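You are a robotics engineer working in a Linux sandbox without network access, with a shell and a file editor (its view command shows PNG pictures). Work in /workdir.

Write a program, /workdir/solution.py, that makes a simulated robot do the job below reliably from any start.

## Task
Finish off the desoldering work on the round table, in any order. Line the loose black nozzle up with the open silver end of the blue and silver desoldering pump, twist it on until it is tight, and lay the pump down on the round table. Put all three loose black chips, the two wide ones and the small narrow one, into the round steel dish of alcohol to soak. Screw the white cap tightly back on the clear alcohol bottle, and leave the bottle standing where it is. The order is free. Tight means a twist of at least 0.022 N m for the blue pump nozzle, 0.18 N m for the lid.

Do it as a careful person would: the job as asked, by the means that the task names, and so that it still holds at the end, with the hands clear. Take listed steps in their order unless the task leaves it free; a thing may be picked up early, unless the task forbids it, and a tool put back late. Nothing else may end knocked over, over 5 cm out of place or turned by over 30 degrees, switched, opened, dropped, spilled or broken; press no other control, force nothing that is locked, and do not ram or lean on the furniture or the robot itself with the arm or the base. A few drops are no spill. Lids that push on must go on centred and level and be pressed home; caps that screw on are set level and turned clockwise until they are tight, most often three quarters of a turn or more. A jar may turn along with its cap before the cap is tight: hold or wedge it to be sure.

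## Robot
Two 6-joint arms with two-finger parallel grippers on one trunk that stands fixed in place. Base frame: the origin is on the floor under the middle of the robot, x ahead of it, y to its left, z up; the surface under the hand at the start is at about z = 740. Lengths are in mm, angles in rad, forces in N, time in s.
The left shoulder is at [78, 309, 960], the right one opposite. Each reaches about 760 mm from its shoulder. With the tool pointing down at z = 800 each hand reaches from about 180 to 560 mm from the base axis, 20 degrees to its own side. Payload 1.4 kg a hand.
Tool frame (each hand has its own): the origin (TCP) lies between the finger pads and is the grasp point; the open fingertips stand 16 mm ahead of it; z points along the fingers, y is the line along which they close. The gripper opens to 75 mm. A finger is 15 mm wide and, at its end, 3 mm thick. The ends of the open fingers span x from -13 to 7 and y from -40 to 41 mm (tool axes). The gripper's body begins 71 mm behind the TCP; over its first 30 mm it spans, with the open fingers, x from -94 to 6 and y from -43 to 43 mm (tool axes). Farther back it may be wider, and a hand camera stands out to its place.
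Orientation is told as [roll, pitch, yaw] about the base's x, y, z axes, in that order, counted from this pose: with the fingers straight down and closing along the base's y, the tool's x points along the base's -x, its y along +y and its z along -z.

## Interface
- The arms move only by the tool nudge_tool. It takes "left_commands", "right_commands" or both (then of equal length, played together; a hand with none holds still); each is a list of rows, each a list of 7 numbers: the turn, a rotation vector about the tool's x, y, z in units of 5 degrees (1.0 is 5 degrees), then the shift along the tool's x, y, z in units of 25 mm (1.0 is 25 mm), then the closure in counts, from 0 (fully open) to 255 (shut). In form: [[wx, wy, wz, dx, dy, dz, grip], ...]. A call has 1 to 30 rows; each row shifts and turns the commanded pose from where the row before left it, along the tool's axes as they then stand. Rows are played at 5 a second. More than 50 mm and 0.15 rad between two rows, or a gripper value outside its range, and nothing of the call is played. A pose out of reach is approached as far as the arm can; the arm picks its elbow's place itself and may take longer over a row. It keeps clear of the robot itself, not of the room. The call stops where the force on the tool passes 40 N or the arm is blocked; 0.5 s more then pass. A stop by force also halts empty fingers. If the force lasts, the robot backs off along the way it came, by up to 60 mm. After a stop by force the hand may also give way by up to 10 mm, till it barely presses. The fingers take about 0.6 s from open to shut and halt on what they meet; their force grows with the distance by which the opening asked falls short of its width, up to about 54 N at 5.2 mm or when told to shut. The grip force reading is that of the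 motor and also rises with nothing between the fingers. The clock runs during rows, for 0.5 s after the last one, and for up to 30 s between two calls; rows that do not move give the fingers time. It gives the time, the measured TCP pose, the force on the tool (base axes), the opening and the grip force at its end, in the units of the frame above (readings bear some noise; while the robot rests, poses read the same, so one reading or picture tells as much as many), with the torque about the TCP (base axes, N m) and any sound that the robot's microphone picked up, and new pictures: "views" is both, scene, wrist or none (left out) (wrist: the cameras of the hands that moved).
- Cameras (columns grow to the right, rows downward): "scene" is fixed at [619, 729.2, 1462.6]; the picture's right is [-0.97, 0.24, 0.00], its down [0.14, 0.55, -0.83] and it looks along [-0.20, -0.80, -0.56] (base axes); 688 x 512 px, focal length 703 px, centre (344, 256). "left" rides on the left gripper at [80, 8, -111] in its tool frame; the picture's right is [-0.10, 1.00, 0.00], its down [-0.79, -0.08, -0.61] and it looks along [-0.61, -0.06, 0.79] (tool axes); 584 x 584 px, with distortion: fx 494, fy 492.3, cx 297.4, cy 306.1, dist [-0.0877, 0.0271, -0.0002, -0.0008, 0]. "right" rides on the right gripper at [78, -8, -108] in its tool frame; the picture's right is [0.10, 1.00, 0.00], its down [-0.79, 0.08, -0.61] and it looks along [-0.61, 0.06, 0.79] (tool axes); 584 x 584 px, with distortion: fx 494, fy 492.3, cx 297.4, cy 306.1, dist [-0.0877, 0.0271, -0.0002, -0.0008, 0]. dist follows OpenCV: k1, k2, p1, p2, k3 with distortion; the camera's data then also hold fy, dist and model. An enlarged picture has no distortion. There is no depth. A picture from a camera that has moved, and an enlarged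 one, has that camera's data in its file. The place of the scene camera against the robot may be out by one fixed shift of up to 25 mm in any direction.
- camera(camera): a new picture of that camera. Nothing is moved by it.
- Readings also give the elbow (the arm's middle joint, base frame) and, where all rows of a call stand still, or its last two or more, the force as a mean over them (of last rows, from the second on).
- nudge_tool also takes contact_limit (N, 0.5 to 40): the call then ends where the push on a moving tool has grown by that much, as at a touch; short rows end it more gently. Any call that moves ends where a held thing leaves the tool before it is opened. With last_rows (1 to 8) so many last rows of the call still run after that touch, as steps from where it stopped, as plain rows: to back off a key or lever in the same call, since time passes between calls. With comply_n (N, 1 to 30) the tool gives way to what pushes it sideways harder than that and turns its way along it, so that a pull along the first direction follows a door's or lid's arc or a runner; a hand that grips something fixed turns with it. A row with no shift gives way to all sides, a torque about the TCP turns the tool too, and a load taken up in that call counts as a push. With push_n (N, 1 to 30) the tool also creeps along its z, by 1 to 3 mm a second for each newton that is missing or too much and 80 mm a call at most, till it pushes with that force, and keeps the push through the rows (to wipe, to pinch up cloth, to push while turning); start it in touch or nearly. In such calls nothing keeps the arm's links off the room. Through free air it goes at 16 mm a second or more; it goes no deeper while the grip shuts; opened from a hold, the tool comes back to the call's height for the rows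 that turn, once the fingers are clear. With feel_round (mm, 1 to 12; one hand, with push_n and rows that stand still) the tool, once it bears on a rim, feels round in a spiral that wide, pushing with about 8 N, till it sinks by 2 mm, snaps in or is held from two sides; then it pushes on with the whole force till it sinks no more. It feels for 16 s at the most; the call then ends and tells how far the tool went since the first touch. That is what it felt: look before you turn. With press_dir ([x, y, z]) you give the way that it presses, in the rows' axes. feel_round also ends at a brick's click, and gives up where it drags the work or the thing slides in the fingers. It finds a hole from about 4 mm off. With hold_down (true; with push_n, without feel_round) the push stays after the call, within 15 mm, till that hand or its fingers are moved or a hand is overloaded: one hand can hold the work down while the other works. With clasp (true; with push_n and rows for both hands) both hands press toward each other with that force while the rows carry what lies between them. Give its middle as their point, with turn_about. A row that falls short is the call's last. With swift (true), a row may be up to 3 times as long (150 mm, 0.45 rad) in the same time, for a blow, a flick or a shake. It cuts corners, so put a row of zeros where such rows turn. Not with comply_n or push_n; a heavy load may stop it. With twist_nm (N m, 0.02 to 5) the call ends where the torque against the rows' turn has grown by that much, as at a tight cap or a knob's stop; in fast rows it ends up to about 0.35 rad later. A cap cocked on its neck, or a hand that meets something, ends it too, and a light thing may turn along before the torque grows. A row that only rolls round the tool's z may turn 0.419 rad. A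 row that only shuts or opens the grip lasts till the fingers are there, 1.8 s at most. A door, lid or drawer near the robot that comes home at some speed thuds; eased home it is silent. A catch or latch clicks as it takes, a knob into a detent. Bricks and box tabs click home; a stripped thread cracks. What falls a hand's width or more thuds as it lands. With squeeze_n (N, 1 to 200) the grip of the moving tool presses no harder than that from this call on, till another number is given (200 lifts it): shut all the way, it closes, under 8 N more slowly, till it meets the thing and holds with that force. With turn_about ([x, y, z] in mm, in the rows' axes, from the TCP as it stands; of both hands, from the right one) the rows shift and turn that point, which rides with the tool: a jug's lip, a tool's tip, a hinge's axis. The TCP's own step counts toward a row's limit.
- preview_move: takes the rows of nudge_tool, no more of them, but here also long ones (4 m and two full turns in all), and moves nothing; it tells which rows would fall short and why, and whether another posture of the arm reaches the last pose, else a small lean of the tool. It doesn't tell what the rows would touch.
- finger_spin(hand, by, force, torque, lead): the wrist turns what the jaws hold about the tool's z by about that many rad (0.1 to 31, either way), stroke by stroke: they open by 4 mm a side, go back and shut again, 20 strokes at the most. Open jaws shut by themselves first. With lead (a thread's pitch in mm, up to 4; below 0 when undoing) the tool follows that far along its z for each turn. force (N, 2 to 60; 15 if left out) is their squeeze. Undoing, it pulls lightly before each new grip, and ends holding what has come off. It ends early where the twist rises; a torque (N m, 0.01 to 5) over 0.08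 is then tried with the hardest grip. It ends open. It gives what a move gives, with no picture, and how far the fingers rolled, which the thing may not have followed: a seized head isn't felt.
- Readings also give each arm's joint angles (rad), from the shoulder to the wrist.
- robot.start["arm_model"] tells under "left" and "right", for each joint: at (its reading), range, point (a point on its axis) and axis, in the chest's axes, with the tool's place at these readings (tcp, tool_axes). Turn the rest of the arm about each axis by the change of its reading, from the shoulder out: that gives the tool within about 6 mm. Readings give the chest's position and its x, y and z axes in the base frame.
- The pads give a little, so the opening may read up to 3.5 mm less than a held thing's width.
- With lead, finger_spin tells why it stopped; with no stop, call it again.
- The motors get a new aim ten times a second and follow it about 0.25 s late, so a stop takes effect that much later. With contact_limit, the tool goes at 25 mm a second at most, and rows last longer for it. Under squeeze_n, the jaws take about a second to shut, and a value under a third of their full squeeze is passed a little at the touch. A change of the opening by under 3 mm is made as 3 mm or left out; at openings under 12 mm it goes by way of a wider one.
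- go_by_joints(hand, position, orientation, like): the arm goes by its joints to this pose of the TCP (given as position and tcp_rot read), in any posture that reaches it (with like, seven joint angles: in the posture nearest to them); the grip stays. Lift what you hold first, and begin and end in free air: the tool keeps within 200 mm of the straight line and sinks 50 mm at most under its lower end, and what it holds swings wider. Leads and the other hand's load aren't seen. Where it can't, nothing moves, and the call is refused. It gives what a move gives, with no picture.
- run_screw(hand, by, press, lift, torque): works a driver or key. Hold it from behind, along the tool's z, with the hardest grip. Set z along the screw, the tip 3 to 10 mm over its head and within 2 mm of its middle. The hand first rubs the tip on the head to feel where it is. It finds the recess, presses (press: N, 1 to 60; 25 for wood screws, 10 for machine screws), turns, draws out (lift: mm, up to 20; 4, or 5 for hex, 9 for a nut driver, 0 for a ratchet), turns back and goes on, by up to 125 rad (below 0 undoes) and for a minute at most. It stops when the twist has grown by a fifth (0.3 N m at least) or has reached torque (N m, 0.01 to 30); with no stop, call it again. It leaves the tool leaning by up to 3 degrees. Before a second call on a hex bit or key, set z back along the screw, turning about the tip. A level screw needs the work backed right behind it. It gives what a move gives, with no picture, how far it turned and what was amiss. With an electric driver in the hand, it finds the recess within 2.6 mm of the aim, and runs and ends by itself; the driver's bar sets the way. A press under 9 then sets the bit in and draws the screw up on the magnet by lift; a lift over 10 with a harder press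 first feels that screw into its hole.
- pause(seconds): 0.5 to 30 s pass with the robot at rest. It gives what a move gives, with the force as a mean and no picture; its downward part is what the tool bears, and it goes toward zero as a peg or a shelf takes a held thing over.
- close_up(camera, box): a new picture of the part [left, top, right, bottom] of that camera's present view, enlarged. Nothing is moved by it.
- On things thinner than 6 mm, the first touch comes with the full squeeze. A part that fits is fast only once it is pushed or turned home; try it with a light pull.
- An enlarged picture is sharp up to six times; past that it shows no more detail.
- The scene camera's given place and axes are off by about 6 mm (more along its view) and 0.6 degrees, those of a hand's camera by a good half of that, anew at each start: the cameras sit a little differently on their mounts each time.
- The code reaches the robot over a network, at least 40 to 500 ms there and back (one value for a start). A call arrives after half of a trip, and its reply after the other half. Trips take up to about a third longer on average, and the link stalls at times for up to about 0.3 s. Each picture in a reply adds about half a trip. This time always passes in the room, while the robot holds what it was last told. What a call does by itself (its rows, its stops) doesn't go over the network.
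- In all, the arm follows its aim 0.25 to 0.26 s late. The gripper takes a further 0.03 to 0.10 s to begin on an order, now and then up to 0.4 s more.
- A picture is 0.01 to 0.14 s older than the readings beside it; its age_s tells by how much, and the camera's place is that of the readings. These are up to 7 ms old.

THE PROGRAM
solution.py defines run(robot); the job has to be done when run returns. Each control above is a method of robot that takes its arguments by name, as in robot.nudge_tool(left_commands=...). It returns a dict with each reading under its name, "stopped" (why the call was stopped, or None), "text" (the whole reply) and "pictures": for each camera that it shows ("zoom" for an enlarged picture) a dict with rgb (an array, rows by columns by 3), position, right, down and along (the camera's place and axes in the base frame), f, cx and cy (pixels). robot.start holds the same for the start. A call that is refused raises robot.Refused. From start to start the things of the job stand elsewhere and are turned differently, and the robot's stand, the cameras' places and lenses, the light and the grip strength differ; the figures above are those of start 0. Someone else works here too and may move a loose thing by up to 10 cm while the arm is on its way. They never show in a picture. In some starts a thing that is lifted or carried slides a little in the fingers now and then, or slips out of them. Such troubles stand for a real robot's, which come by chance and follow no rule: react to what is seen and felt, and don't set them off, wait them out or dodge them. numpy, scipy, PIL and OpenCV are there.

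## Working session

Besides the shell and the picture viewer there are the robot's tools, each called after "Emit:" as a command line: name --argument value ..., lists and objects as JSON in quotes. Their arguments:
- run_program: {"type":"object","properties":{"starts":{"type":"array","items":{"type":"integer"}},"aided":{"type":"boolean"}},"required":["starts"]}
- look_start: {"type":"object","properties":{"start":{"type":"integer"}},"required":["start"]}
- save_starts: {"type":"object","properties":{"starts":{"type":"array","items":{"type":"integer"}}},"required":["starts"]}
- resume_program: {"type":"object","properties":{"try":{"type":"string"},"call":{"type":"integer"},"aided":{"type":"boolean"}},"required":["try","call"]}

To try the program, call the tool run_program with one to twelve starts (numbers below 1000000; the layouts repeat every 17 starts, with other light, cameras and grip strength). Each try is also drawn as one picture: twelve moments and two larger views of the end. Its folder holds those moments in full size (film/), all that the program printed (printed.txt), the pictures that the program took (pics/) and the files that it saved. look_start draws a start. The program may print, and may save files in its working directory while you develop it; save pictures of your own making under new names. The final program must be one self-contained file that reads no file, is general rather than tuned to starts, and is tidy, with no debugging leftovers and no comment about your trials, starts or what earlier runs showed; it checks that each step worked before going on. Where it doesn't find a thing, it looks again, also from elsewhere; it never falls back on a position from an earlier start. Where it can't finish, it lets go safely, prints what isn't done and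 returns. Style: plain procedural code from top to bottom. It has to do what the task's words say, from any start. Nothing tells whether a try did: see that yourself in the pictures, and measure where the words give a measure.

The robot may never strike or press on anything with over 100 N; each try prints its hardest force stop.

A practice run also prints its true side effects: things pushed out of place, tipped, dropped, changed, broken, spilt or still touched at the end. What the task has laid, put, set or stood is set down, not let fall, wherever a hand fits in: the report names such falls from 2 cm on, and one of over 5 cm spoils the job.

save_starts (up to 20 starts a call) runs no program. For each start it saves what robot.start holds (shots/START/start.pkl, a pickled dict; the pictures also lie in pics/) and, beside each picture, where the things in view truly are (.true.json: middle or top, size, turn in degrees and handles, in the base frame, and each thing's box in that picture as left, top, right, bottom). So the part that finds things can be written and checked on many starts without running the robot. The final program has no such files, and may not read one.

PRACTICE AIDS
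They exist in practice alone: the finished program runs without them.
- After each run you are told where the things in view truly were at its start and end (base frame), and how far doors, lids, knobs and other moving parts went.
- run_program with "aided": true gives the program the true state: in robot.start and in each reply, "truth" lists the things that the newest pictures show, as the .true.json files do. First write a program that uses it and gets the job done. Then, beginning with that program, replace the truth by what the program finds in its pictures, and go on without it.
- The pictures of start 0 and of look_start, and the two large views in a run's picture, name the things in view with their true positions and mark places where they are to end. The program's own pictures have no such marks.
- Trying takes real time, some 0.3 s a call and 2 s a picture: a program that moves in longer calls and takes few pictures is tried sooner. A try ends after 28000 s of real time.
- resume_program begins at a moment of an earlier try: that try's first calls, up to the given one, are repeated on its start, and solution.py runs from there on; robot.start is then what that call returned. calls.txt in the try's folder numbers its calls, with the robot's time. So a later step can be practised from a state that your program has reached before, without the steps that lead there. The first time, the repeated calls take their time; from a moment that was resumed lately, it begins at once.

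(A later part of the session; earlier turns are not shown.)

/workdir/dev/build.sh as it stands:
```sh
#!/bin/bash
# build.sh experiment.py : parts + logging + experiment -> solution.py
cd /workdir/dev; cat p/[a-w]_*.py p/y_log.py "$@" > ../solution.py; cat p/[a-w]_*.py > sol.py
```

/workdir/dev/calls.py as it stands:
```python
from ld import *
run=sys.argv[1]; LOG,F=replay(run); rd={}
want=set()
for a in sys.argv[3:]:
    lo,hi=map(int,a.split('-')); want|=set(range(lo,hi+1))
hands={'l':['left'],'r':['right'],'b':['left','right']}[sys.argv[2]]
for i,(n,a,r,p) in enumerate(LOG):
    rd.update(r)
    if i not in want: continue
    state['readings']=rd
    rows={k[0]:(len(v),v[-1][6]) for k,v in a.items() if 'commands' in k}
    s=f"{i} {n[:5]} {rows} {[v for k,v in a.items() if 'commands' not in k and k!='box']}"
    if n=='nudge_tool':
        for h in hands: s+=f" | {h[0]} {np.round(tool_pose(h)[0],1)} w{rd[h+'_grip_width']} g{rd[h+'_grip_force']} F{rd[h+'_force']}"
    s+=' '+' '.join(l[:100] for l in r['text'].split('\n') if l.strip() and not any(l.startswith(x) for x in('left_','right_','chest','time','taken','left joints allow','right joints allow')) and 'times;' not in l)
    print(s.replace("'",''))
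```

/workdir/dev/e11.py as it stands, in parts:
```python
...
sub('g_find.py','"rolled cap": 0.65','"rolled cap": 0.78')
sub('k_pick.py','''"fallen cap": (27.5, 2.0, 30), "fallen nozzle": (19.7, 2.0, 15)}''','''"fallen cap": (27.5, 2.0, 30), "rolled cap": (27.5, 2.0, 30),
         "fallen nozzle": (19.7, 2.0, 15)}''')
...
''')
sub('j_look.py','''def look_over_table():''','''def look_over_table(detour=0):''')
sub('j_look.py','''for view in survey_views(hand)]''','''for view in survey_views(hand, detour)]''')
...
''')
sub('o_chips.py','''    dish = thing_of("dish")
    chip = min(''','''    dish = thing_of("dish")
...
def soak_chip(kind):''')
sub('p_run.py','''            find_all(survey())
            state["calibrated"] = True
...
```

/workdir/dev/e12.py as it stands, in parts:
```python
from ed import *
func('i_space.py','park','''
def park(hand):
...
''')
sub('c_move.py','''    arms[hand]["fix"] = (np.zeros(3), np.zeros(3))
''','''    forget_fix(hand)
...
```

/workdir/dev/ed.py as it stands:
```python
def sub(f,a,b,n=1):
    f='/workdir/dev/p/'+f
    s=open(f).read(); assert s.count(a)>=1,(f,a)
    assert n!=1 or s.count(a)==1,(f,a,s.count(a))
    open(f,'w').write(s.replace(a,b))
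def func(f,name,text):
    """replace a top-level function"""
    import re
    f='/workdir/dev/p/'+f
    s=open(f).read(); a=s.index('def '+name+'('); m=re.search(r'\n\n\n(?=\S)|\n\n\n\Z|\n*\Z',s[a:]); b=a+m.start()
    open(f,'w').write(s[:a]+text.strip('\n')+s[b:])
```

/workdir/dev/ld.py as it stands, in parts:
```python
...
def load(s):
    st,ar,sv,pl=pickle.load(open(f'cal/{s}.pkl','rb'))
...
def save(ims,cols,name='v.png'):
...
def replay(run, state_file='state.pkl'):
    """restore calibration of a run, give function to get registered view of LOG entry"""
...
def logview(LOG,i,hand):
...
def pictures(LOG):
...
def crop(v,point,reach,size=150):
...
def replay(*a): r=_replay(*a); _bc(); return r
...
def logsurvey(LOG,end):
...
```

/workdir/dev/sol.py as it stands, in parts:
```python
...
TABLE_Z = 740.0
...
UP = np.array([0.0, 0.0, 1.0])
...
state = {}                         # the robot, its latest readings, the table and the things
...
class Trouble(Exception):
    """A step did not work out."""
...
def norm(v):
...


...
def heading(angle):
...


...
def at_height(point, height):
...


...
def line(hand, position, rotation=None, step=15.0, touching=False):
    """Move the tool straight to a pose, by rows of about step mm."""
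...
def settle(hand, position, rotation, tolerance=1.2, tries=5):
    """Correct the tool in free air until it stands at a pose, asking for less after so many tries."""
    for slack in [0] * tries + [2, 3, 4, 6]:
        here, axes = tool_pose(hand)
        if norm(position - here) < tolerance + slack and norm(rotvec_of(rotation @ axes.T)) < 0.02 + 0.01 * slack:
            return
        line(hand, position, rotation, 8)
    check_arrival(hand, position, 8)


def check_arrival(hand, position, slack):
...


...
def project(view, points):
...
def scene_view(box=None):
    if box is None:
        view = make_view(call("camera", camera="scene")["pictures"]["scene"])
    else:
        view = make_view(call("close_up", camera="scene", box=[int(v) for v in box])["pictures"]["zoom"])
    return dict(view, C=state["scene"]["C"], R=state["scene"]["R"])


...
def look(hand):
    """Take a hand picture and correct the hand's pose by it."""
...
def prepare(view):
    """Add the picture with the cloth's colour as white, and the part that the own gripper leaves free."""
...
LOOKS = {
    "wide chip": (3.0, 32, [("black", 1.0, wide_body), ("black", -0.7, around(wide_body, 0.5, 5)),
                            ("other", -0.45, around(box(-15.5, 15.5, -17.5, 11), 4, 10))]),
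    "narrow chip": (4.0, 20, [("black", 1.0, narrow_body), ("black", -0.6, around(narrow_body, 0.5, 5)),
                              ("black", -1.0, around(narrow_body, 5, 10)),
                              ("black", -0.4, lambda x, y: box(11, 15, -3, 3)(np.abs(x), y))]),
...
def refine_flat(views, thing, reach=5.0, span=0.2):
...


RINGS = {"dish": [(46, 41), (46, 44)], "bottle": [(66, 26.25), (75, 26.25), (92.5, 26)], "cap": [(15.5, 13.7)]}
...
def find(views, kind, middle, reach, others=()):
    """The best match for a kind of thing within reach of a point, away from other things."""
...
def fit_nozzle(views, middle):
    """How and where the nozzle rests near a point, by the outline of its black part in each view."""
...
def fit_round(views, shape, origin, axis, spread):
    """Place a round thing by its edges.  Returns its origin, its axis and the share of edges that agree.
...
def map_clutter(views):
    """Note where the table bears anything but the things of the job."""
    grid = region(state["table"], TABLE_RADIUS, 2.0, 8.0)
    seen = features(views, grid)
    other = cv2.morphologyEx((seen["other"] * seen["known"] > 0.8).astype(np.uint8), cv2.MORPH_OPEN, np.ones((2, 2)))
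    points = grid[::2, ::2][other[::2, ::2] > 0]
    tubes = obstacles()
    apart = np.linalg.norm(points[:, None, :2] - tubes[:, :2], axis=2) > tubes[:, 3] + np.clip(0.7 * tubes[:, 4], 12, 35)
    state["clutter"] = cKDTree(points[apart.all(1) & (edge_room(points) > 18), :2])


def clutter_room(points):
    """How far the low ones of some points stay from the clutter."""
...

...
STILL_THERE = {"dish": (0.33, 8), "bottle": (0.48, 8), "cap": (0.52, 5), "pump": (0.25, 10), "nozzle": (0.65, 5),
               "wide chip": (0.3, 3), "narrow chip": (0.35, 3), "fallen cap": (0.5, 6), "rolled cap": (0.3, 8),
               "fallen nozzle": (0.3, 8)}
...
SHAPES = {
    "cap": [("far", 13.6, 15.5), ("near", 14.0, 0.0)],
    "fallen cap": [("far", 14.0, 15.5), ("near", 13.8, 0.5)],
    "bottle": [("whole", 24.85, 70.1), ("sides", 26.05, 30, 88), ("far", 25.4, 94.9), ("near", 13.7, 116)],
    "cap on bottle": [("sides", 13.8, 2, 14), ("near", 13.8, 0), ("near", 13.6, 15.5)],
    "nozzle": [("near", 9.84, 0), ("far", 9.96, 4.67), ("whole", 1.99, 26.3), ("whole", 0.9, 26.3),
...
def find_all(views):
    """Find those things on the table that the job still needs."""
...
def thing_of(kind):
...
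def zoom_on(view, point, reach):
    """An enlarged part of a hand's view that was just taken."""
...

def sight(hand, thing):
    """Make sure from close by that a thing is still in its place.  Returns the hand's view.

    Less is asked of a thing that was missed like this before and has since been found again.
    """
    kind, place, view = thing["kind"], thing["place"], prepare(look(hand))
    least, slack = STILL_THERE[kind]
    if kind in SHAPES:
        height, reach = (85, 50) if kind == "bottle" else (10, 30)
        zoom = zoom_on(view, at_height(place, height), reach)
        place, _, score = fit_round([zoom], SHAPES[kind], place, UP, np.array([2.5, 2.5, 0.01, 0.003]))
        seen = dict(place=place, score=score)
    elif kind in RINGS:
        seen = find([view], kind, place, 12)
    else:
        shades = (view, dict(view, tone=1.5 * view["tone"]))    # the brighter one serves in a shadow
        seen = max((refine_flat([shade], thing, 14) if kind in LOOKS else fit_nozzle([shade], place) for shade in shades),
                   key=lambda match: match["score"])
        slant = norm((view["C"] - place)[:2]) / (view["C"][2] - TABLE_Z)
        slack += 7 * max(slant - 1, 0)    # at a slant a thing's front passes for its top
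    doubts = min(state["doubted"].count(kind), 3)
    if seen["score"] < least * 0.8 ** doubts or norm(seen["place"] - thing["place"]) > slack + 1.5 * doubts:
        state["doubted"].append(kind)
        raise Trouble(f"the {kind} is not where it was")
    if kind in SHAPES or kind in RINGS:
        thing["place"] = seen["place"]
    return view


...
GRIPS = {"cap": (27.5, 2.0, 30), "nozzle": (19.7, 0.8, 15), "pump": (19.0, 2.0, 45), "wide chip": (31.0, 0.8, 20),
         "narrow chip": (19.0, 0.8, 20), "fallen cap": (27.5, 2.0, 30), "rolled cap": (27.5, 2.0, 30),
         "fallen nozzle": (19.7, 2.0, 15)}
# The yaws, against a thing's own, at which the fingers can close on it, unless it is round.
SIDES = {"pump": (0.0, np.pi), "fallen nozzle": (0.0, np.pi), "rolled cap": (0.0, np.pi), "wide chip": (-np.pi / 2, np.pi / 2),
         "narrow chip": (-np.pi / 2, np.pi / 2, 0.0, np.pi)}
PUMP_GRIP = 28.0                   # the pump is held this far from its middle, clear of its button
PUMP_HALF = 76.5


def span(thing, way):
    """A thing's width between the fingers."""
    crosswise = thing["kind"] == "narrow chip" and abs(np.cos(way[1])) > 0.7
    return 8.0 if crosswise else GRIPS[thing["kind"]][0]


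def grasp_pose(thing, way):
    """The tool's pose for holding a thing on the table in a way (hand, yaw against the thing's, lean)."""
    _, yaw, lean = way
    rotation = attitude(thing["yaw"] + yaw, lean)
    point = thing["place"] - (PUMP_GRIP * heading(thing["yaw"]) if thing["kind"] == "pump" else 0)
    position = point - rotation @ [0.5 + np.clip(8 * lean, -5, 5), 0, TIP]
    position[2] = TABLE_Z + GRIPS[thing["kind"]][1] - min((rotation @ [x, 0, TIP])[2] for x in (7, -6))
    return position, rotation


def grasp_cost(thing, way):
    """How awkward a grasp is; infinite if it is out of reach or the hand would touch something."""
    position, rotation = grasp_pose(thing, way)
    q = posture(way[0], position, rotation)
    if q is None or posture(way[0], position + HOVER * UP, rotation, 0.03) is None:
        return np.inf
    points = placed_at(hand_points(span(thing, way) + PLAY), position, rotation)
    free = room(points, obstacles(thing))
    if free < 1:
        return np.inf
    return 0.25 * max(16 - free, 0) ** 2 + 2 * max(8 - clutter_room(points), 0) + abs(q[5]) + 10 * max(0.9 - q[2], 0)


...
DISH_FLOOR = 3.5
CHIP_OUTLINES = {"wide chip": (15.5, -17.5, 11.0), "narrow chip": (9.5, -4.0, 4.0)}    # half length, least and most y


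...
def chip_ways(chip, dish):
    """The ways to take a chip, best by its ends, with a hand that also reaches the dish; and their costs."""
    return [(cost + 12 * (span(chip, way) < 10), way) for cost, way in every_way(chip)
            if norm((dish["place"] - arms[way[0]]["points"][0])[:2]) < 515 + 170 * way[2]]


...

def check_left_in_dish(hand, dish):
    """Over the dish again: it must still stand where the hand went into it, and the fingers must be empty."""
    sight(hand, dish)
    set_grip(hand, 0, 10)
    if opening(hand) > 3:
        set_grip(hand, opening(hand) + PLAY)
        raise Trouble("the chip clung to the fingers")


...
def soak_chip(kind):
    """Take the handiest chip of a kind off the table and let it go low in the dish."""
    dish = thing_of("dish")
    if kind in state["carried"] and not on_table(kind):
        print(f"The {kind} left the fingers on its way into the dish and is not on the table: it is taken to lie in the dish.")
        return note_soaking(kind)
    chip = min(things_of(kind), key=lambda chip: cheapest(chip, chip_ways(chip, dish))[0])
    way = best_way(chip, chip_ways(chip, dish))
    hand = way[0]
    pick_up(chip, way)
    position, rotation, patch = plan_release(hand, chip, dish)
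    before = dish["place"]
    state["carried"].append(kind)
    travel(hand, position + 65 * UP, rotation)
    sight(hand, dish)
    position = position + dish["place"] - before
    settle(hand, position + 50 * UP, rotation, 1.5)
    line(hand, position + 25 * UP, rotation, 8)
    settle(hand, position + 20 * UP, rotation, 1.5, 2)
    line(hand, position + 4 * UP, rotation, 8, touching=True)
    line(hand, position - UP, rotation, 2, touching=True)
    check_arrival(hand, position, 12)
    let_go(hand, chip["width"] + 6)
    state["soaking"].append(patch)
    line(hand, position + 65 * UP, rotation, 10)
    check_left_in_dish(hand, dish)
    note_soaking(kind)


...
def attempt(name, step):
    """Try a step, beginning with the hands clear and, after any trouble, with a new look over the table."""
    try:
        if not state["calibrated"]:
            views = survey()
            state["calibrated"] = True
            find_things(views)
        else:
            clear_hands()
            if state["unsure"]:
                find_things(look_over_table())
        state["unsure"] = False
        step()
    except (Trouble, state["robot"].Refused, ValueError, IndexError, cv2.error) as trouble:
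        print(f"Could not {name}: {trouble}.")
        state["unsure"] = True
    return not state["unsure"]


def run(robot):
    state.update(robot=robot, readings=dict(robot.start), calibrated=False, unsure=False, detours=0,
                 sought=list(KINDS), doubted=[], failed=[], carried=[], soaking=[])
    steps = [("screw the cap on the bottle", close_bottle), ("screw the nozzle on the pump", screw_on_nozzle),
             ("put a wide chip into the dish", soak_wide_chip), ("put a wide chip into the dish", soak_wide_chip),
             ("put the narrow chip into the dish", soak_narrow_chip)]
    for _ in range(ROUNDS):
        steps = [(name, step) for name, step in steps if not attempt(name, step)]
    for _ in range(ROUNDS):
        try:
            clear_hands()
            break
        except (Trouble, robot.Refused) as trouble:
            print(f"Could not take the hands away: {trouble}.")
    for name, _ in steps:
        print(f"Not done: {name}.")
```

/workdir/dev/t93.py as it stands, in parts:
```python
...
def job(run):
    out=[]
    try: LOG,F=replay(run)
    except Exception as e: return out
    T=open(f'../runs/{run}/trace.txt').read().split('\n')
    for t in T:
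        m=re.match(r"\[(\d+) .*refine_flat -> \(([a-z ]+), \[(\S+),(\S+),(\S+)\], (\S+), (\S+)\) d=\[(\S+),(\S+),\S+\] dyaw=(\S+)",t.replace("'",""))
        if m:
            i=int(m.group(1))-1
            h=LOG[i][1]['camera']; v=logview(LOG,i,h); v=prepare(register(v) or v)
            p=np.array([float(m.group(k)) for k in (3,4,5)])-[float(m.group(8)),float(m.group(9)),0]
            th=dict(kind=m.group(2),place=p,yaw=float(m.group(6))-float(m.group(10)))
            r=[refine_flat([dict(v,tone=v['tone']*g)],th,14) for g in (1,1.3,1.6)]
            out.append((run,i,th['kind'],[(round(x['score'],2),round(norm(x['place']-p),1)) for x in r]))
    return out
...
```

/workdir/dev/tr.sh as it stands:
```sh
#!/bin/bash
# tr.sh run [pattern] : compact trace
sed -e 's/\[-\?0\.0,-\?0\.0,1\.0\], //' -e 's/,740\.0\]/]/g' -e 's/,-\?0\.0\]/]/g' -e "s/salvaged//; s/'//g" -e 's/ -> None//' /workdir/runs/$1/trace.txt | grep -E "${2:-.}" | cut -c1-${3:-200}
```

View /workdir/dev/v.png

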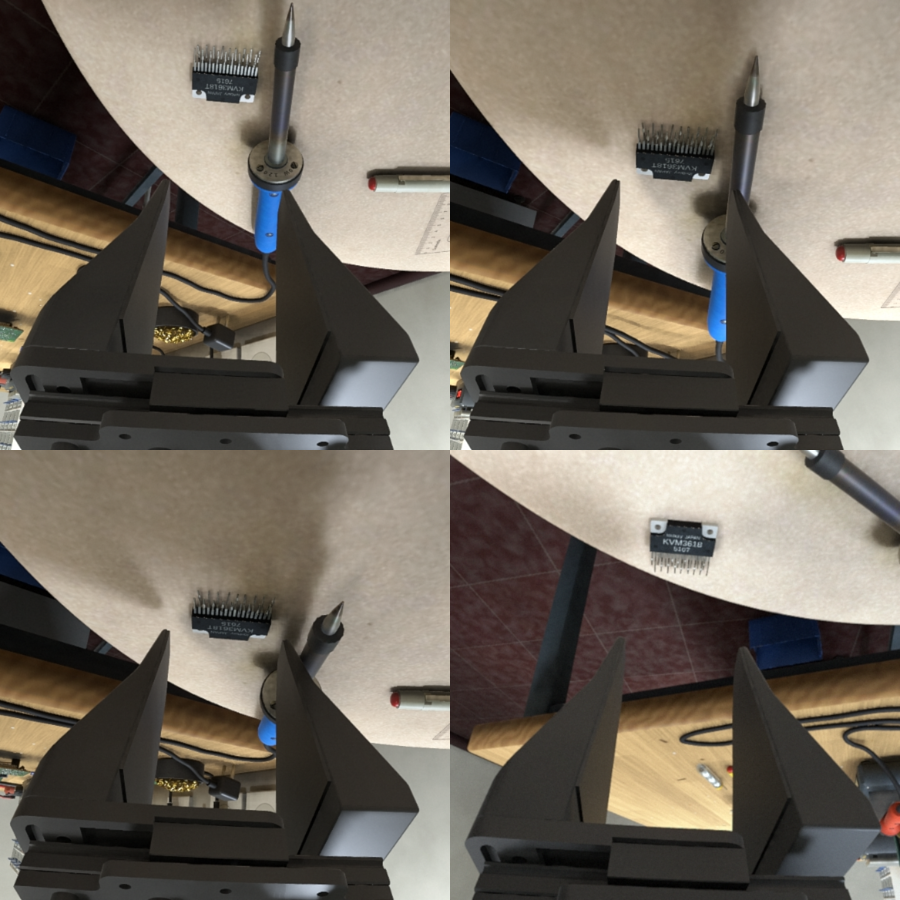

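```bash
cd /workdir/dev; python3 - <<'E'
from ld import *
LOG,F=replay('036_start90')
P=[p for p in pictures(LOG) if p[2]=='scene']; print(P)
ims=[]
for i,n,c in P:
    if n=='close_up':
        v=logview(LOG,i,'scene'); c=crop(v,[590,-180,745],110,330)
        if c is not None and project(v,np.array([590,-180,745.]))[0]>100: ims.append(c)
f=sorted(glob.glob('../runs/036_start90/film/*'))[-1]
im=cv2.imread(f)[:,:,::-1]; v=dict(state['scene'],rgb=np.ascontiguousarray(im)); ims.append(crop(v,[590,-180,745],110,330))
save(ims,4)
E
python3 calls.py 036_start90 r 444-456 | cut -c1-150; python3 -c "
import json
for t in json.load(open('/workdir/shots/5/pics/000_scene.true.json'))['things']:
    if 'chip' in t['name']: print(t)"
```

```text
[(2, 'camera', 'scene'), (3, 'close_up', 'scene'), (4, 'close_up', 'scene'), (341, 'close_up', 'scene'), (342, 'close_up', 'scene'), (438, 'close_up', 'scene'), (439, 'close_up', 'scene')]
444 nudge {r: (1, 105)} [] | r [ 549.5 -182.3  785.9] w43.9 g0.1 F[-0.2, -0.5, 2.2] 
445 nudge {r: (4, 105)} [] | r [ 546.7 -183.7  762.9] w43.9 g0.1 F[-2.9, -1.5, 3.6] 
446 camer {} [right] 
447 nudge {r: (1, 105)} [] | r [ 547.2 -184.   758.6] w43.9 g0.1 F[-4.8, -2.0, 2.4] 
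448 nudge {r: (1, 105)} [] | r [ 549.4 -181.6  760.9] w43.9 g0.1 F[1.3, -1.0, 1.0] 
449 nudge {r: (1, 105)} [] | r [ 547.  -183.   757.7] w43.9 g0.0 F[-6.5, -2.8, 3.1] 
450 nudge {r: (1, 105)} [] | r [ 547.9 -183.4  758.6] w43.9 g0.1 F[-1.7, -0.2, -0.2] 
451 nudge {r: (2, 105)} [] | r [ 548.2 -182.2  755.5] w43.9 g0.1 F[-2.1, -1.2, 1.7] 
452 nudge {r: (1, 255)} [20] | r [ 548.4 -181.4  754.8] w30.2 g16.4 F[-4.5, -1.8, 2.8] 
453 nudge {r: (5, 255)} [] | r [ 547.2 -184.2  771.4] w30.2 g16.5 F[-1.0, 0.7, -2.2] 
454 nudge {r: (4, 255)} [] | r [ 546.8 -183.1  817. ] w30.2 g16.4 F[0.4, -1.1, -2.0] 
455 nudge {r: (30, 255)} [] | r [464.1 -52.7 840.4] w30.2 g16.3 F[-5.7, -4.4, 0.6] 
456 nudge {r: (7, 255)} [] | r [445.  -21.7 844.3] w30.2 g16.3 F[-2.4, -2.8, 0.4] 
{'name': 'salvaged KVM3618T driver chip', 'centre': [506.0, -222.0, 742.0], 'size': [31.0, 28.0, 5.0], 'yaw': -103.0, 'tilt': 0, 'foot_top_z': [740.0, 745.0], 'box': [228, 447, 262, 477]}
{'name': 'salvaged KVM3618 driver chip', 'centre': [470.0, -181.0, 742.0], 'size': [31.0, 28.0, 5.0], 'yaw': 121.0, 'tilt': 0, 'foot_top_z': [740.0, 745.0], 'box': [234, 413, 262, 436]}
{'name': 'logic chip', 'centre': [476.0, -128.0, 743.0], 'size': [19.0, 8.0, 6.0], 'yaw': 124.0, 'tilt': 0, 'foot_top_z': [740.0, 746.0], 'box': [277, 394, 286, 407]}Traceback (most recent call last):
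  File "<stdin>", line 11, in <module>
  File "/workdir/dev/ld.py", line 12, in save
    ims=[np.dstack([i]*3) if i.ndim==2 else i for i in ims]
                             ^^^^^^
AttributeError: 'NoneType' object has no attribute 'ndim'
```

View /workdir/dev/v.png

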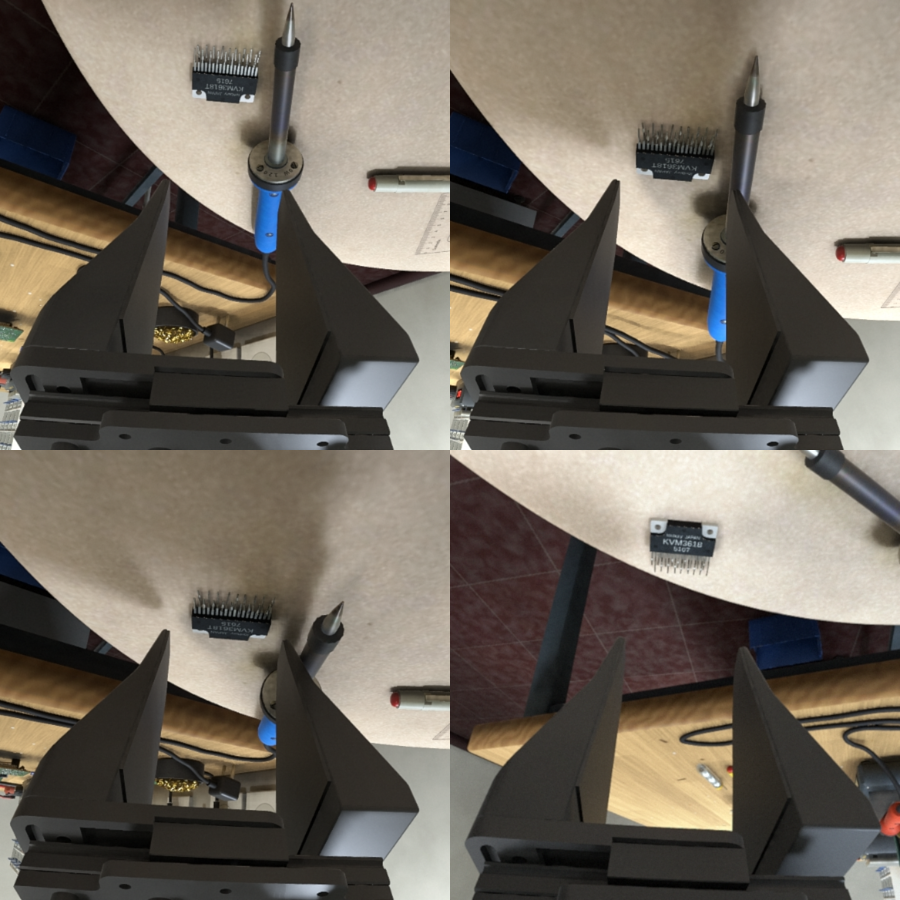

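```bash
cd /workdir/dev; python3 - <<'E'
from ld import *
LOG,F=replay('036_start90')
ims=[]
for i in (3,341,438):
    v=logview(LOG,i,'scene'); ims.append(crop(v,[590,-180,745],110,330))
f=sorted(glob.glob('../runs/036_start90/film/*'))[-1]
im=cv2.imread(f)[:,:,::-1]; print(im.shape)
im=cv2.resize(im,(688,512)); v=dict(state['scene'],rgb=np.ascontiguousarray(im)); ims.append(crop(v,[590,-180,745],110,330))
save([i for i in ims if i is not None],4)
E
```

```text
(400, 640, 3)
```

View /workdir/dev/v.png

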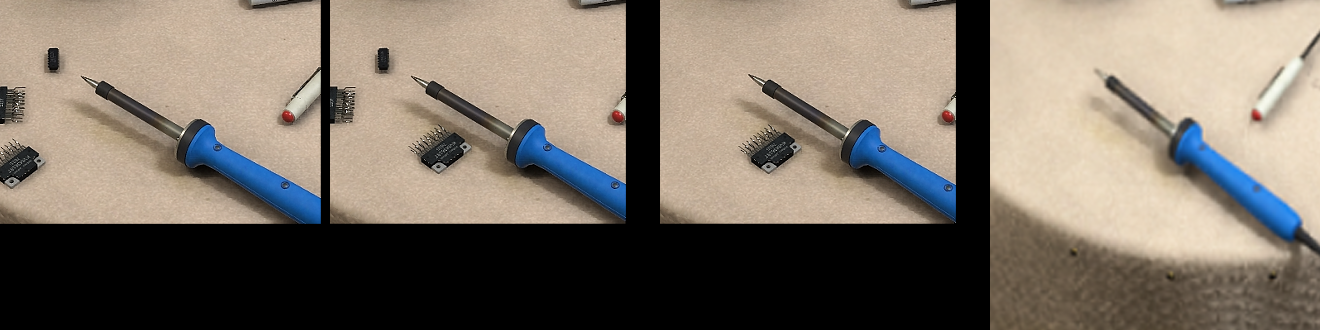

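```bash
cd /workdir/dev; cp -r p p_036; python3 - <<'E'
from ed import *
sub('c_move.py','''    for slack in [0] * tries + [2, 3, 4, 6]:
''','''    for count, slack in enumerate([0] * tries + [2, 3, 4, 6]):
''')
sub('c_move.py','''        line(hand, position, rotation, 8)
    check_arrival(hand, position, 8)
''','''        line(hand, position, rotation, 8)
        if count >= 2:
            check_arrival(hand, position, 8)
''')
sub('i_space.py','np.clip(0.7 * tubes[:, 4], 12, 35)','np.clip(0.7 * tubes[:, 4], 6, 35)')
sub('k_pick.py','2 * max(8 - clutter_room(points), 0)','0.5 * max(8 - clutter_room(points), 0) ** 2')
sub('k_pick.py','''SIDES = {"pump": (0.0, np.pi), "fallen nozzle": (0.0, np.pi), "rolled cap": (0.0, np.pi), "wide chip": (-np.pi / 2, np.pi / 2),
         "narrow chip": (-np.pi / 2, np.pi / 2, 0.0, np.pi)}
''','''SIDES = {"pump": (0.0, np.pi), "fallen nozzle": (0.0, np.pi), "rolled cap": (0.0, np.pi),
         "wide chip": (-np.pi / 2, np.pi / 2, 0.0, np.pi), "narrow chip": (-np.pi / 2, np.pi / 2, 0.0, np.pi)}
CHIP_OUTLINES = {"wide chip": (15.5, -17.5, 11.0), "narrow chip": (9.5, -4.0, 4.0)}    # half length, least and most y
''')
sub('o_chips.py','''CHIP_OUTLINES = {"wide chip": (15.5, -17.5, 11.0), "narrow chip": (9.5, -4.0, 4.0)}    # half length, least and most y
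''','')
sub('k_pick.py','''def span(thing, way):
    """A thing's width between the fingers."""
    crosswise = thing["kind"] == "narrow chip" and abs(np.cos(way[1])) > 0.7
    return 8.0 if crosswise else GRIPS[thing["kind"]][0]
''','''def crosswise(thing, way):
    """Whether a way has a chip by its long sides instead of its ends."""
    return thing["kind"] in CHIP_OUTLINES and abs(np.cos(way[1])) > 0.7


def span(thing, way):
    """A thing's width between the fingers."""
    return np.ptp(CHIP_OUTLINES[thing["kind"]][1:]) if crosswise(thing, way) else GRIPS[thing["kind"]][0]
''')
sub('k_pick.py','''    position = point - rotation @ [0.5''','''    if crosswise(thing, way):
        point = point + np.mean(CHIP_OUTLINES[thing["kind"]][1:]) * heading(thing["yaw"] + np.pi / 2)
    position = point - rotation @ [0.5''')
sub('o_chips.py','12 * (span(chip, way) < 10)','12 * crosswise(chip, way)')
func('j_look.py','sight','''def sight(hand, thing):
    """Make sure from close by that a thing is still in its place.  Returns the hand's view.

    Less is asked of a thing that was missed like this before and has since been found again.
    """
    kind, place, view = thing["kind"], thing["place"], prepare(look(hand))
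    least, slack = STILL_THERE[kind]
    if kind in SHAPES:
        height, reach = (85, 50) if kind == "bottle" else (10, 30)
        zoom = zoom_on(view, at_height(place, height), reach)
        foot, _, score = fit_round([zoom], SHAPES[kind], place, UP, np.array([2.5, 2.5, 0.01, 0.003]))
        matches = [dict(place=foot, score=score)]
    elif kind in RINGS:
        matches = [find([view], kind, place, 12)]
    else:
        shades = [dict(view, tone=gain * view["tone"]) for gain in (1.0, 1.5, 0.75)]    # for shadow and for glare
        matches = (refine_flat([shade], thing, 14) if kind in LOOKS else fit_nozzle([shade], place) for shade in shades)
        slant = norm((view["C"] - place)[:2]) / (view["C"][2] - TABLE_Z)
        slack += 7 * max(slant - 1, 0)    # at a slant a thing's front passes for its top
    doubts = min(state["doubted"].count(kind), 3)
    for match in matches:
        if match["score"] >= least * 0.8 ** doubts and norm(match["place"] - place) <= slack + 1.5 * doubts:
            if kind in SHAPES or kind in RINGS:
                thing["place"] = match["place"]
            return view
    state["doubted"].append(kind)
    raise Trouble(f"the {kind} is not where it was")
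''')
E
cat > x24.py <<'E'
_chip_ways=chip_ways
def chip_ways(chip,dish): return [(c-40*crosswise(chip,w),w) for c,w in _chip_ways(chip,dish)]
def close_bottle(): pass
def screw_on_nozzle(): pass
E
./build.sh x24.py; python3 undefined.py sol.py; tail -12 ../solution.py
cat > t94.py <<'E'
from ld import *
LOG,F=replay('036_start90')
views=logsurvey(LOG,343)
state.update(sought=['dish','bottle','pump','wide chip','wide chip','narrow chip'],failed=[])
find_all(views)
dish=thing_of('dish')
for c in state['things']:
    if 'chip' in c['kind']:
        print(c['kind'],c['place'],sorted((round(k+grasp_cost(c,w),1),w[0],round(w[1],2),w[2]) for k,w in chip_ways(c,dish))[:4])
E
python3 t94.py
```

```text
undefined set()
unused set()
    finally: dump(FITS)
_line=line
def line(hand,position,rotation=None,step=15.0,touching=False):
    before=tool_pose(hand)[0]
    _line(hand,position,rotation,step,touching)
    if touching:
        h=arms[hand]['held']; R=tool_pose(hand)[1]
        note('touch',hand,h and h['kind'],'from',short(before-position),'miss',short(tool_pose(hand)[0]-position),'foot',h and short(foot_of(hand,h)),'F',state['readings'][hand+'_force'])
_chip_ways=chip_ways
def chip_ways(chip,dish): return [(c-40*crosswise(chip,w),w) for c,w in _chip_ways(chip,dish)]
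def close_bottle(): pass
def screw_on_nozzle(): pass
wide chip [ 462.91 -184.25  740.  ] [(np.float64(0.7), 'right', -1.57, 0.25), (np.float64(2.6), 'right', -1.57, 0.4), (np.float64(4.8), 'right', -1.57, 0.55), (np.float64(6.6), 'right', -1.57, 0.0)]
wide chip [ 552.37 -182.99  740.  ] [(np.float64(17.7), 'right', 0.0, 0.0), (np.float64(20.0), 'right', 3.14, 0.7), (np.float64(20.6), 'right', 0.0, -0.2), (np.float64(23.0), 'right', 3.14, 0.55)]
narrow chip [ 471.98 -129.25  740.  ] [(np.float64(0.3), 'right', -1.57, 0.25), (np.float64(3.2), 'right', -1.57, 0.4), (np.float64(4.0), 'right', -1.57, 0.0), (np.float64(6.8), 'right', -1.57, 0.55)]
```

Emit:
run_program --starts '[90,93,98,87,89,95]' --aided true

```text
start 90: the program ran to its end; ended at 225 s after 114 calls; force stops 0; side effects: none; picture: runs/037_start90/film.png
truly, at the start (base frame, mm): alcohol bottle middle [449.0, 230.0, 806.0], turned -18.0 degrees; salvaged KVM3618T driver chip middle [506.0, -222.0, 742.0], turned -103.0 degrees; wash dish middle [437.0, -18.0, 763.0], turned -132.0 degrees; salvaged KVM3618 driver chip middle [470.0, -181.0, 742.0], turned 121.0 degrees; logic chip middle [476.0, -128.0, 743.0], turned 124.0 degrees; blue desoldering pump middle [384.0, 56.0, 750.0], turned -52.0 degrees; round table top [530.0, 36.0, 740.0], turned -45.0 degrees; blue pump nozzle middle [332.0, -49.0, 753.0], turned -45.0 degrees; blue pump release button middle [395.0, 65.0, 761.0], slid to -0.0 (shut 0.0, open 2.0); lid middle [290.0, 106.0, 748.0], turned -45.0 degrees; blue pump plunger middle [434.0, 95.0, 753.0], slid to -0.0 (shut 0.0, open 26.0); blue soldering iron middle [624.0, -161.0, 755.0], turned -97.0 degrees; white pocket screwdriver middle [650.0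, -39.0, 746.0], turned 174.0 degrees
truly, at the end (base frame, mm): alcohol bottle middle [449.0, 230.0, 806.0], turned -18.0 degrees; salvaged KVM3618T driver chip middle [448.0, -33.0, 746.0], turned 129.0 degrees; wash dish middle [437.0, -18.0, 763.0], turned -132.0 degrees; salvaged KVM3618 driver chip middle [426.0, -7.0, 746.0], turned 140.0 degrees; logic chip middle [455.0, -4.0, 749.0], turned -146.0 degrees; blue desoldering pump middle [384.0, 56.0, 750.0], turned -52.0 degrees; round table top [530.0, 36.0, 740.0], turned -45.0 degrees
truly, parts that move: blue pump release button slides from 0 (shut) to 2 (open) mm: -0 at the start, -0 to -0 on the way, -0 at the end; blue pump plunger slides from 0 (shut) to 26 (open) mm: -0 at the start, -0 to -0 on the way, -0 at the end

start 93: the program ran to its end; ended at 221 s after 120 calls; force stops 0; side effects: none; picture: runs/037_start93/film.png
truly, at the start (base frame, mm): alcohol bottle middle [512.0, 117.0, 806.0], turned 123.0 degrees; salvaged KVM3618T driver chip middle [529.0, -233.0, 742.0], turned -76.0 degrees; wash dish middle [587.0, -134.0, 763.0], turned -45.0 degrees; salvaged KVM3618 driver chip middle [582.0, -293.0, 742.0], turned 19.0 degrees; logic chip middle [499.0, -122.0, 743.0], turned -137.0 degrees; blue desoldering pump middle [454.0, -14.0, 750.0], turned -52.0 degrees; round table top [601.0, -35.0, 740.0], turned -45.0 degrees; blue pump nozzle middle [403.0, -120.0, 753.0], turned -45.0 degrees; lid middle [361.0, 35.0, 748.0], turned -45.0 degrees; blue pump release button middle [466.0, -6.0, 761.0], slid to -0.0 (shut 0.0, open 2.0); blue pump plunger middle [505.0, 24.0, 753.0], slid to -0.0 (shut 0.0, open 26.0)
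truly, at the end (base frame, mm): alcohol bottle middle [512.0, 117.0, 806.0], turned 123.0 degrees; salvaged KVM3618T driver chip middle [596.0, -121.0, 751.0], turned 64.0 degrees; wash dish middle [587.0, -134.0, 763.0], turned -45.0 degrees; salvaged KVM3618 driver chip middle [598.0, -134.0, 746.0], turned 2.0 degrees; logic chip middle [573.0, -139.0, 747.0], turned -164.0 degrees; blue desoldering pump middle [454.0, -14.0, 750.0], turned -52.0 degrees; round table top [601.0, -35.0, 740.0], turned -45.0 degrees
truly, parts that move: blue pump release button slides from 0 (shut) to 2 (open) mm: -0 at the start, -0 to -0 on the way, -0 at the end; blue pump plunger slides from 0 (shut) to 26 (open) mm: -0 at the start, -0 to -0 on the way, -0 at the end; green pump plunger slides from 0 (shut) to 26 (open) mm: -0 at the start, -0 to -0 on the way, -0 at the end

start 98: the program ran to its end; ended at 224 s after 126 calls; force stops 0; side effects: none; picture: runs/037_start98/film.png
truly, at the start (base frame, mm): alcohol bottle middle [496.0, 276.0, 806.0], turned 62.0 degrees; salvaged KVM3618T driver chip middle [509.0, 40.0, 742.0], turned -158.0 degrees; wash dish middle [552.0, -28.0, 763.0], turned -45.0 degrees; salvaged KVM3618 driver chip middle [502.0, -129.0, 742.0], turned 48.0 degrees; logic chip middle [512.0, -86.0, 743.0], turned -45.0 degrees; blue desoldering pump middle [419.0, 92.0, 750.0], turned -52.0 degrees; round table top [566.0, 71.0, 740.0], turned -45.0 degrees; blue pump nozzle middle [368.0, -14.0, 753.0], turned -45.0 degrees; lid middle [325.0, 141.0, 748.0], turned -45.0 degrees; blue pump release button middle [430.0, 100.0, 761.0], slid to -0.0 (shut 0.0, open 2.0); blue pump plunger middle [469.0, 130.0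, 753.0], slid to -0.0 (shut 0.0, open 26.0)
truly, at the end (base frame, mm): alcohol bottle middle [496.0, 276.0, 806.0], turned 62.0 degrees; salvaged KVM3618T driver chip middle [554.0, -49.0, 746.0], turned -170.0 degrees; wash dish middle [552.0, -29.0, 763.0], turned -45.0 degrees; blue desoldering pump middle [419.0, 92.0, 750.0], turned -52.0 degrees; round table top [566.0, 71.0, 740.0], turned -45.0 degrees
truly, parts that move: blue pump release button slides from 0 (shut) to 2 (open) mm: -0 at the start, -0 to -0 on the way, -0 at the end; blue pump plunger slides from 0 (shut) to 26 (open) mm: -0 at the start, -0 to -0 on the way, -0 at the end

start 87: the program ran to its end; ended at 237 s after 117 calls; force stops 0; side effects: none; picture: runs/037_start87/film.png
truly, at the start (base frame, mm): alcohol bottle middle [402.0, 195.0, 806.0], turned 1.0 degrees; salvaged KVM3618T driver chip middle [372.0, -81.0, 742.0], turned 101.0 degrees; wash dish middle [481.0, -99.0, 763.0], turned -45.0 degrees; salvaged KVM3618 driver chip middle [408.0, -202.0, 742.0], turned -112.0 degrees; logic chip middle [383.0, -3.0, 743.0], turned -127.0 degrees; blue desoldering pump middle [348.0, 21.0, 750.0], turned -52.0 degrees; round table top [495.0, 0.0, 740.0], turned -45.0 degrees; blue pump nozzle middle [297.0, -85.0, 753.0], turned -45.0 degrees; lid middle [255.0, 71.0, 748.0], turned -45.0 degrees; blue pump release button middle [360.0, 30.0, 761.0], slid to -0.0 (shut 0.0, open 2.0); blue pump plunger middle [399.0, 60.0, 753.0], slid to -0.0 (shut 0.0, open 26.0); newspaper middle [586.0, 100.0, 744.0], its own corners [[427.0, 76.0, 740.0], [454.0, 46.0, 740.0], [652.0, 227.0, 740.0], [626.0, 256.0, 740.0]], 57% lying open; blue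 soldering iron middle [588.0, -197.0, 755.0], turned -97.0 degrees; white pocket screwdriver middle [615.0, -74.0, 746.0], turned 174.0 degrees
truly, at the end (base frame, mm): alcohol bottle middle [402.0, 195.0, 806.0], turned 1.0 degrees; salvaged KVM3618T driver chip middle [497.0, -89.0, 749.0], turned 42.0 degrees; wash dish middle [481.0, -99.0, 763.0], turned -45.0 degrees; salvaged KVM3618 driver chip middle [476.0, -110.0, 746.0], turned -124.0 degrees; logic chip middle [466.0, -82.0, 747.0], turned 140.0 degrees; blue desoldering pump middle [348.0, 21.0, 750.0], turned -52.0 degrees; round table top [495.0, 0.0, 740.0], turned -45.0 degrees
truly, parts that move: blue pump release button slides from 0 (shut) to 2 (open) mm: -0 at the start, -0 to -0 on the way, -0 at the end; blue pump plunger slides from 0 (shut) to 26 (open) mm: -0 at the start, -0 to -0 on the way, -0 at the end

start 89: the program ran to its end; ended at 223 s after 114 calls; force stops 0; side effects: none; picture: runs/037_start89/film.png
truly, at the start (base frame, mm): alcohol bottle middle [402.0, 99.0, 806.0], turned 107.0 degrees; salvaged KVM3618T driver chip middle [404.0, -201.0, 742.0], turned 105.0 degrees; wash dish middle [462.0, -148.0, 763.0], turned 52.0 degrees; salvaged KVM3618 driver chip middle [492.0, -262.0, 742.0], turned -46.0 degrees; logic chip middle [431.0, -86.0, 743.0], turned 40.0 degrees; blue desoldering pump middle [384.0, -14.0, 750.0], turned -52.0 degrees; round table top [530.0, -35.0, 740.0], turned -45.0 degrees; lid middle [290.0, 35.0, 748.0], turned -45.0 degrees; blue pump release button middle [395.0, -6.0, 761.0], slid to -0.0 (shut 0.0, open 2.0); blue pump plunger middle [434.0, 24.0, 753.0], slid to -0.0 (shut 0.0, open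 26.0); blue pump nozzle middle [332.0, -120.0, 753.0], turned -45.0 degrees; newspaper middle [621.0, 65.0, 744.0], its own corners [[462.0, 41.0, 740.0], [489.0, 11.0, 740.0], [687.0, 191.0, 740.0], [661.0, 221.0, 740.0]], 57% lying open
truly, at the end (base frame, mm): alcohol bottle middle [402.0, 99.0, 806.0], turned 107.0 degrees; salvaged KVM3618T driver chip middle [476.0, -163.0, 746.0], turned 124.0 degrees; wash dish middle [462.0, -148.0, 763.0], turned 52.0 degrees; salvaged KVM3618 driver chip middle [452.0, -137.0, 746.0], turned -42.0 degrees; logic chip middle [483.0, -138.0, 747.0], turned -56.0 degrees; blue desoldering pump middle [384.0, -14.0, 750.0], turned -52.0 degrees; round table top [530.0, -35.0, 740.0], turned -45.0 degrees
truly, parts that move: blue pump release button slides from 0 (shut) to 2 (open) mm: -0 at the start, -0 to -0 on the way, -0 at the end; blue pump plunger slides from 0 (shut) to 26 (open) mm: -0 at the start, -0 to -0 on the way, -0 at the end; green pump plunger slides from 0 (shut) to 26 (open) mm: -0 at the start, -0 to -0 on the way, -0 at the end

start 95: the program ran to its end; ended at 229 s after 122 calls; force stops 0; side effects: none; picture: runs/037_start95/film.png
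truly, at the start (base frame, mm): alcohol bottle middle [464.0, 187.0, 806.0], turned 113.0 degrees; salvaged KVM3618T driver chip middle [459.0, -117.0, 742.0], turned 94.0 degrees; wash dish middle [542.0, -50.0, 763.0], turned 130.0 degrees; salvaged KVM3618 driver chip middle [511.0, -172.0, 742.0], turned 9.0 degrees; logic chip middle [476.0, -22.0, 743.0], turned 21.0 degrees; blue desoldering pump middle [454.0, 56.0, 750.0], turned -52.0 degrees; round table top [601.0, 36.0, 740.0], turned -45.0 degrees; blue pump nozzle middle [403.0, -49.0, 753.0], turned -45.0 degrees; lid middle [361.0, 106.0, 748.0], turned -45.0 degrees; blue pump plunger middle [505.0, 95.0, 753.0], slid to -0.0 (shut 0.0, open 26.0)
truly, at the end (base frame, mm): alcohol bottle middle [464.0, 187.0, 806.0], turned 113.0 degrees; salvaged KVM3618T driver chip middle [560.0, -61.0, 749.0], turned 140.0 degrees; wash dish middle [542.0, -50.0, 763.0], turned 130.0 degrees; salvaged KVM3618 driver chip middle [550.0, -37.0, 746.0], turned 60.0 degrees; logic chip middle [530.0, -52.0, 750.0], turned 26.0 degrees; blue desoldering pump middle [454.0, 56.0, 750.0], turned -52.0 degrees; round table top [601.0, 36.0, 740.0], turned -45.0 degrees
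truly, parts that move: blue pump plunger slides from 0 (shut) to 26 (open) mm: -0 at the start, -0 to -0 on the way, -0 at the end; blue pump release button slides from 0 (shut) to 2 (open) mm: -0 at the start, -0 to -0 on the way, -0 at the end
```

```bash
cd /workdir/dev; for s in 90 93 98 87 89 95; do ./tr.sh 037_start$s 'pick_up' 150 | sed 's/^\[[^]]*\] pick_up//; s/\[[0-9.,-]*\], [0-9.]*, [0-9.]*)//'; done; ./tr.sh 037_start98 'check_left' 400; python3 - <<'E'
from ld import *
ims=[]
for run in ['037_start98','036_start96','036_start97','036_start88']:
    LOG,F=replay(run)
    T=open(f'../runs/{run}/trace.txt').read().split('\n')
    i=[int(t.split()[0][1:]) for t in T if 'check_left_in_dish' in t][-1]
    j=[p[0] for p in pictures(LOG) if p[0]<i and p[2]][-1]
    ims.append(cv2.resize(LOG[j][3][LOG[j][1]['camera']]['rgb'],(330,330)))
save(ims,4)
E
```

```text
 (wide chip,  [right, 3.14, 0.25] w=27.3 foot=[2.1,-3.3,17.3]
 (wide chip,  [right, 3.14, 0.25] w=27.6 foot=[2.3,-3.3,17.1]
 (narrow chip,  [right, 3.14, 0.25] w=6.5 foot=[2.0,0.0,18.1]
 (wide chip,  [right, 0.0, 0.4] w=27.3 foot=[6.2,3.3,18.9]
 (wide chip,  [right, 0.0, 0.4] w=27.3 foot=[2.9,3.3,17.9]
 (narrow chip,  [right, 0.0, 0.55] w=6.5 foot=[6.2,-0.0,18.0]
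 (wide chip,  [right, 0.0, 0.25] w=27.5 foot=[4.0,3.2,17.6]
 (wide chip,  [left, 1.57, 0.55] w=30.1 foot=[7.0,-0.0,17.8]
 (narrow chip,  [right, -1.57, 0.7] w=18.5 foot=[8.2,0.1,16.8]
 (wide chip,  [right, 3.14, 0.25] w=27.5 foot=[3.4,-3.2,17.2]
 (wide chip,  [right, 0.0, 0.25] w=27.4 foot=[1.7,3.3,17.4]
 (narrow chip,  [right, 0.0, 0.7] w=6.4 foot=[6.9,0.0,16.9]
 (wide chip,  [right, 0.0, 0.25] w=27.4 foot=[3.6,3.2,17.2]
 (wide chip,  [right, 2.89, -0.2] w=27.7 foot=[-1.5,-3.1,17.6]
 (narrow chip,  [right, 1.57, 0.0] w=18.6 foot=[-0.7,-0.0,16.3]
 (wide chip,  [right, 0.0, 0.25] w=27.3 foot=[2.8,3.3,17.4]
 (wide chip,  [right, 3.14, 0.25] w=27.3 foot=[3.8,-3.3,17.5]
 (narrow chip,  [right, -0.25, 0.7] w=6.4 foot=[9.5,-0.1,18.2]
[54 114.1] check_left_in_dish [(ver chip, [509.0, 40.0, 742.0], -158.0, 0), (ash dish, [552.0, -28.0, 763.0], -45.0, 0), (ver chip, [554.0, -13.0, 746.0], 77.0, 0), (gic chip, [512.0, -86.0, 743.0], -45.0, 0)]
[94 169.3] check_left_in_dish [(ver chip, [554.0, -49.0, 746.0], -170.0, 0), (ash dish, [552.0, -29.0, 763.0], -45.0, 0), (ver chip, [554.0, -13.0, 746.0], 76.0, 0), (gic chip, [512.0, -86.0, 743.0], -45.0, 0)]
[123 215.2] check_left_in_dish [(ver chip, [554.0, -49.0, 746.0], -170.0, 0), (ash dish, [552.0, -29.0, 763.0], -45.0, 0), (ver chip, [554.0, -13.0, 746.0], 76.0, 0), (gic chip, [573.0, -30.0, 747.0], -88.0, 0)]
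```

View /workdir/dev/v.png

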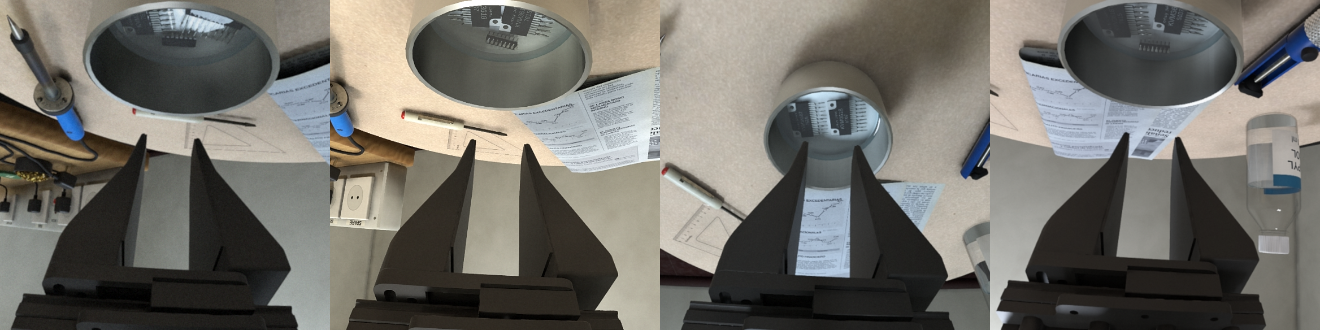

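```bash
cd /workdir/dev; python3 - <<'E'
from ed import *
sub('p_run.py','''print(f"Could not {name}: {trouble}.")''','''print(f"An attempt to {name} failed: {trouble}.")''')
sub('p_run.py','''    for name, _ in steps:
        print(f"Not done: {name}.")
''','''    for name, _ in steps:
        print(f"Not done: {name}.")
    if not steps:
        print("All steps are done.")
''')
sub('o_chips.py','''f"The {kind} left the fingers on its way into the dish and is not on the table: it is taken to lie in the dish."''','''f"The {kind} that was on its way into the dish is not on the table: it is taken to lie in the dish."''')
E
./build.sh; python3 undefined.py sol.py
```

```text
undefined set()
unused set()
```

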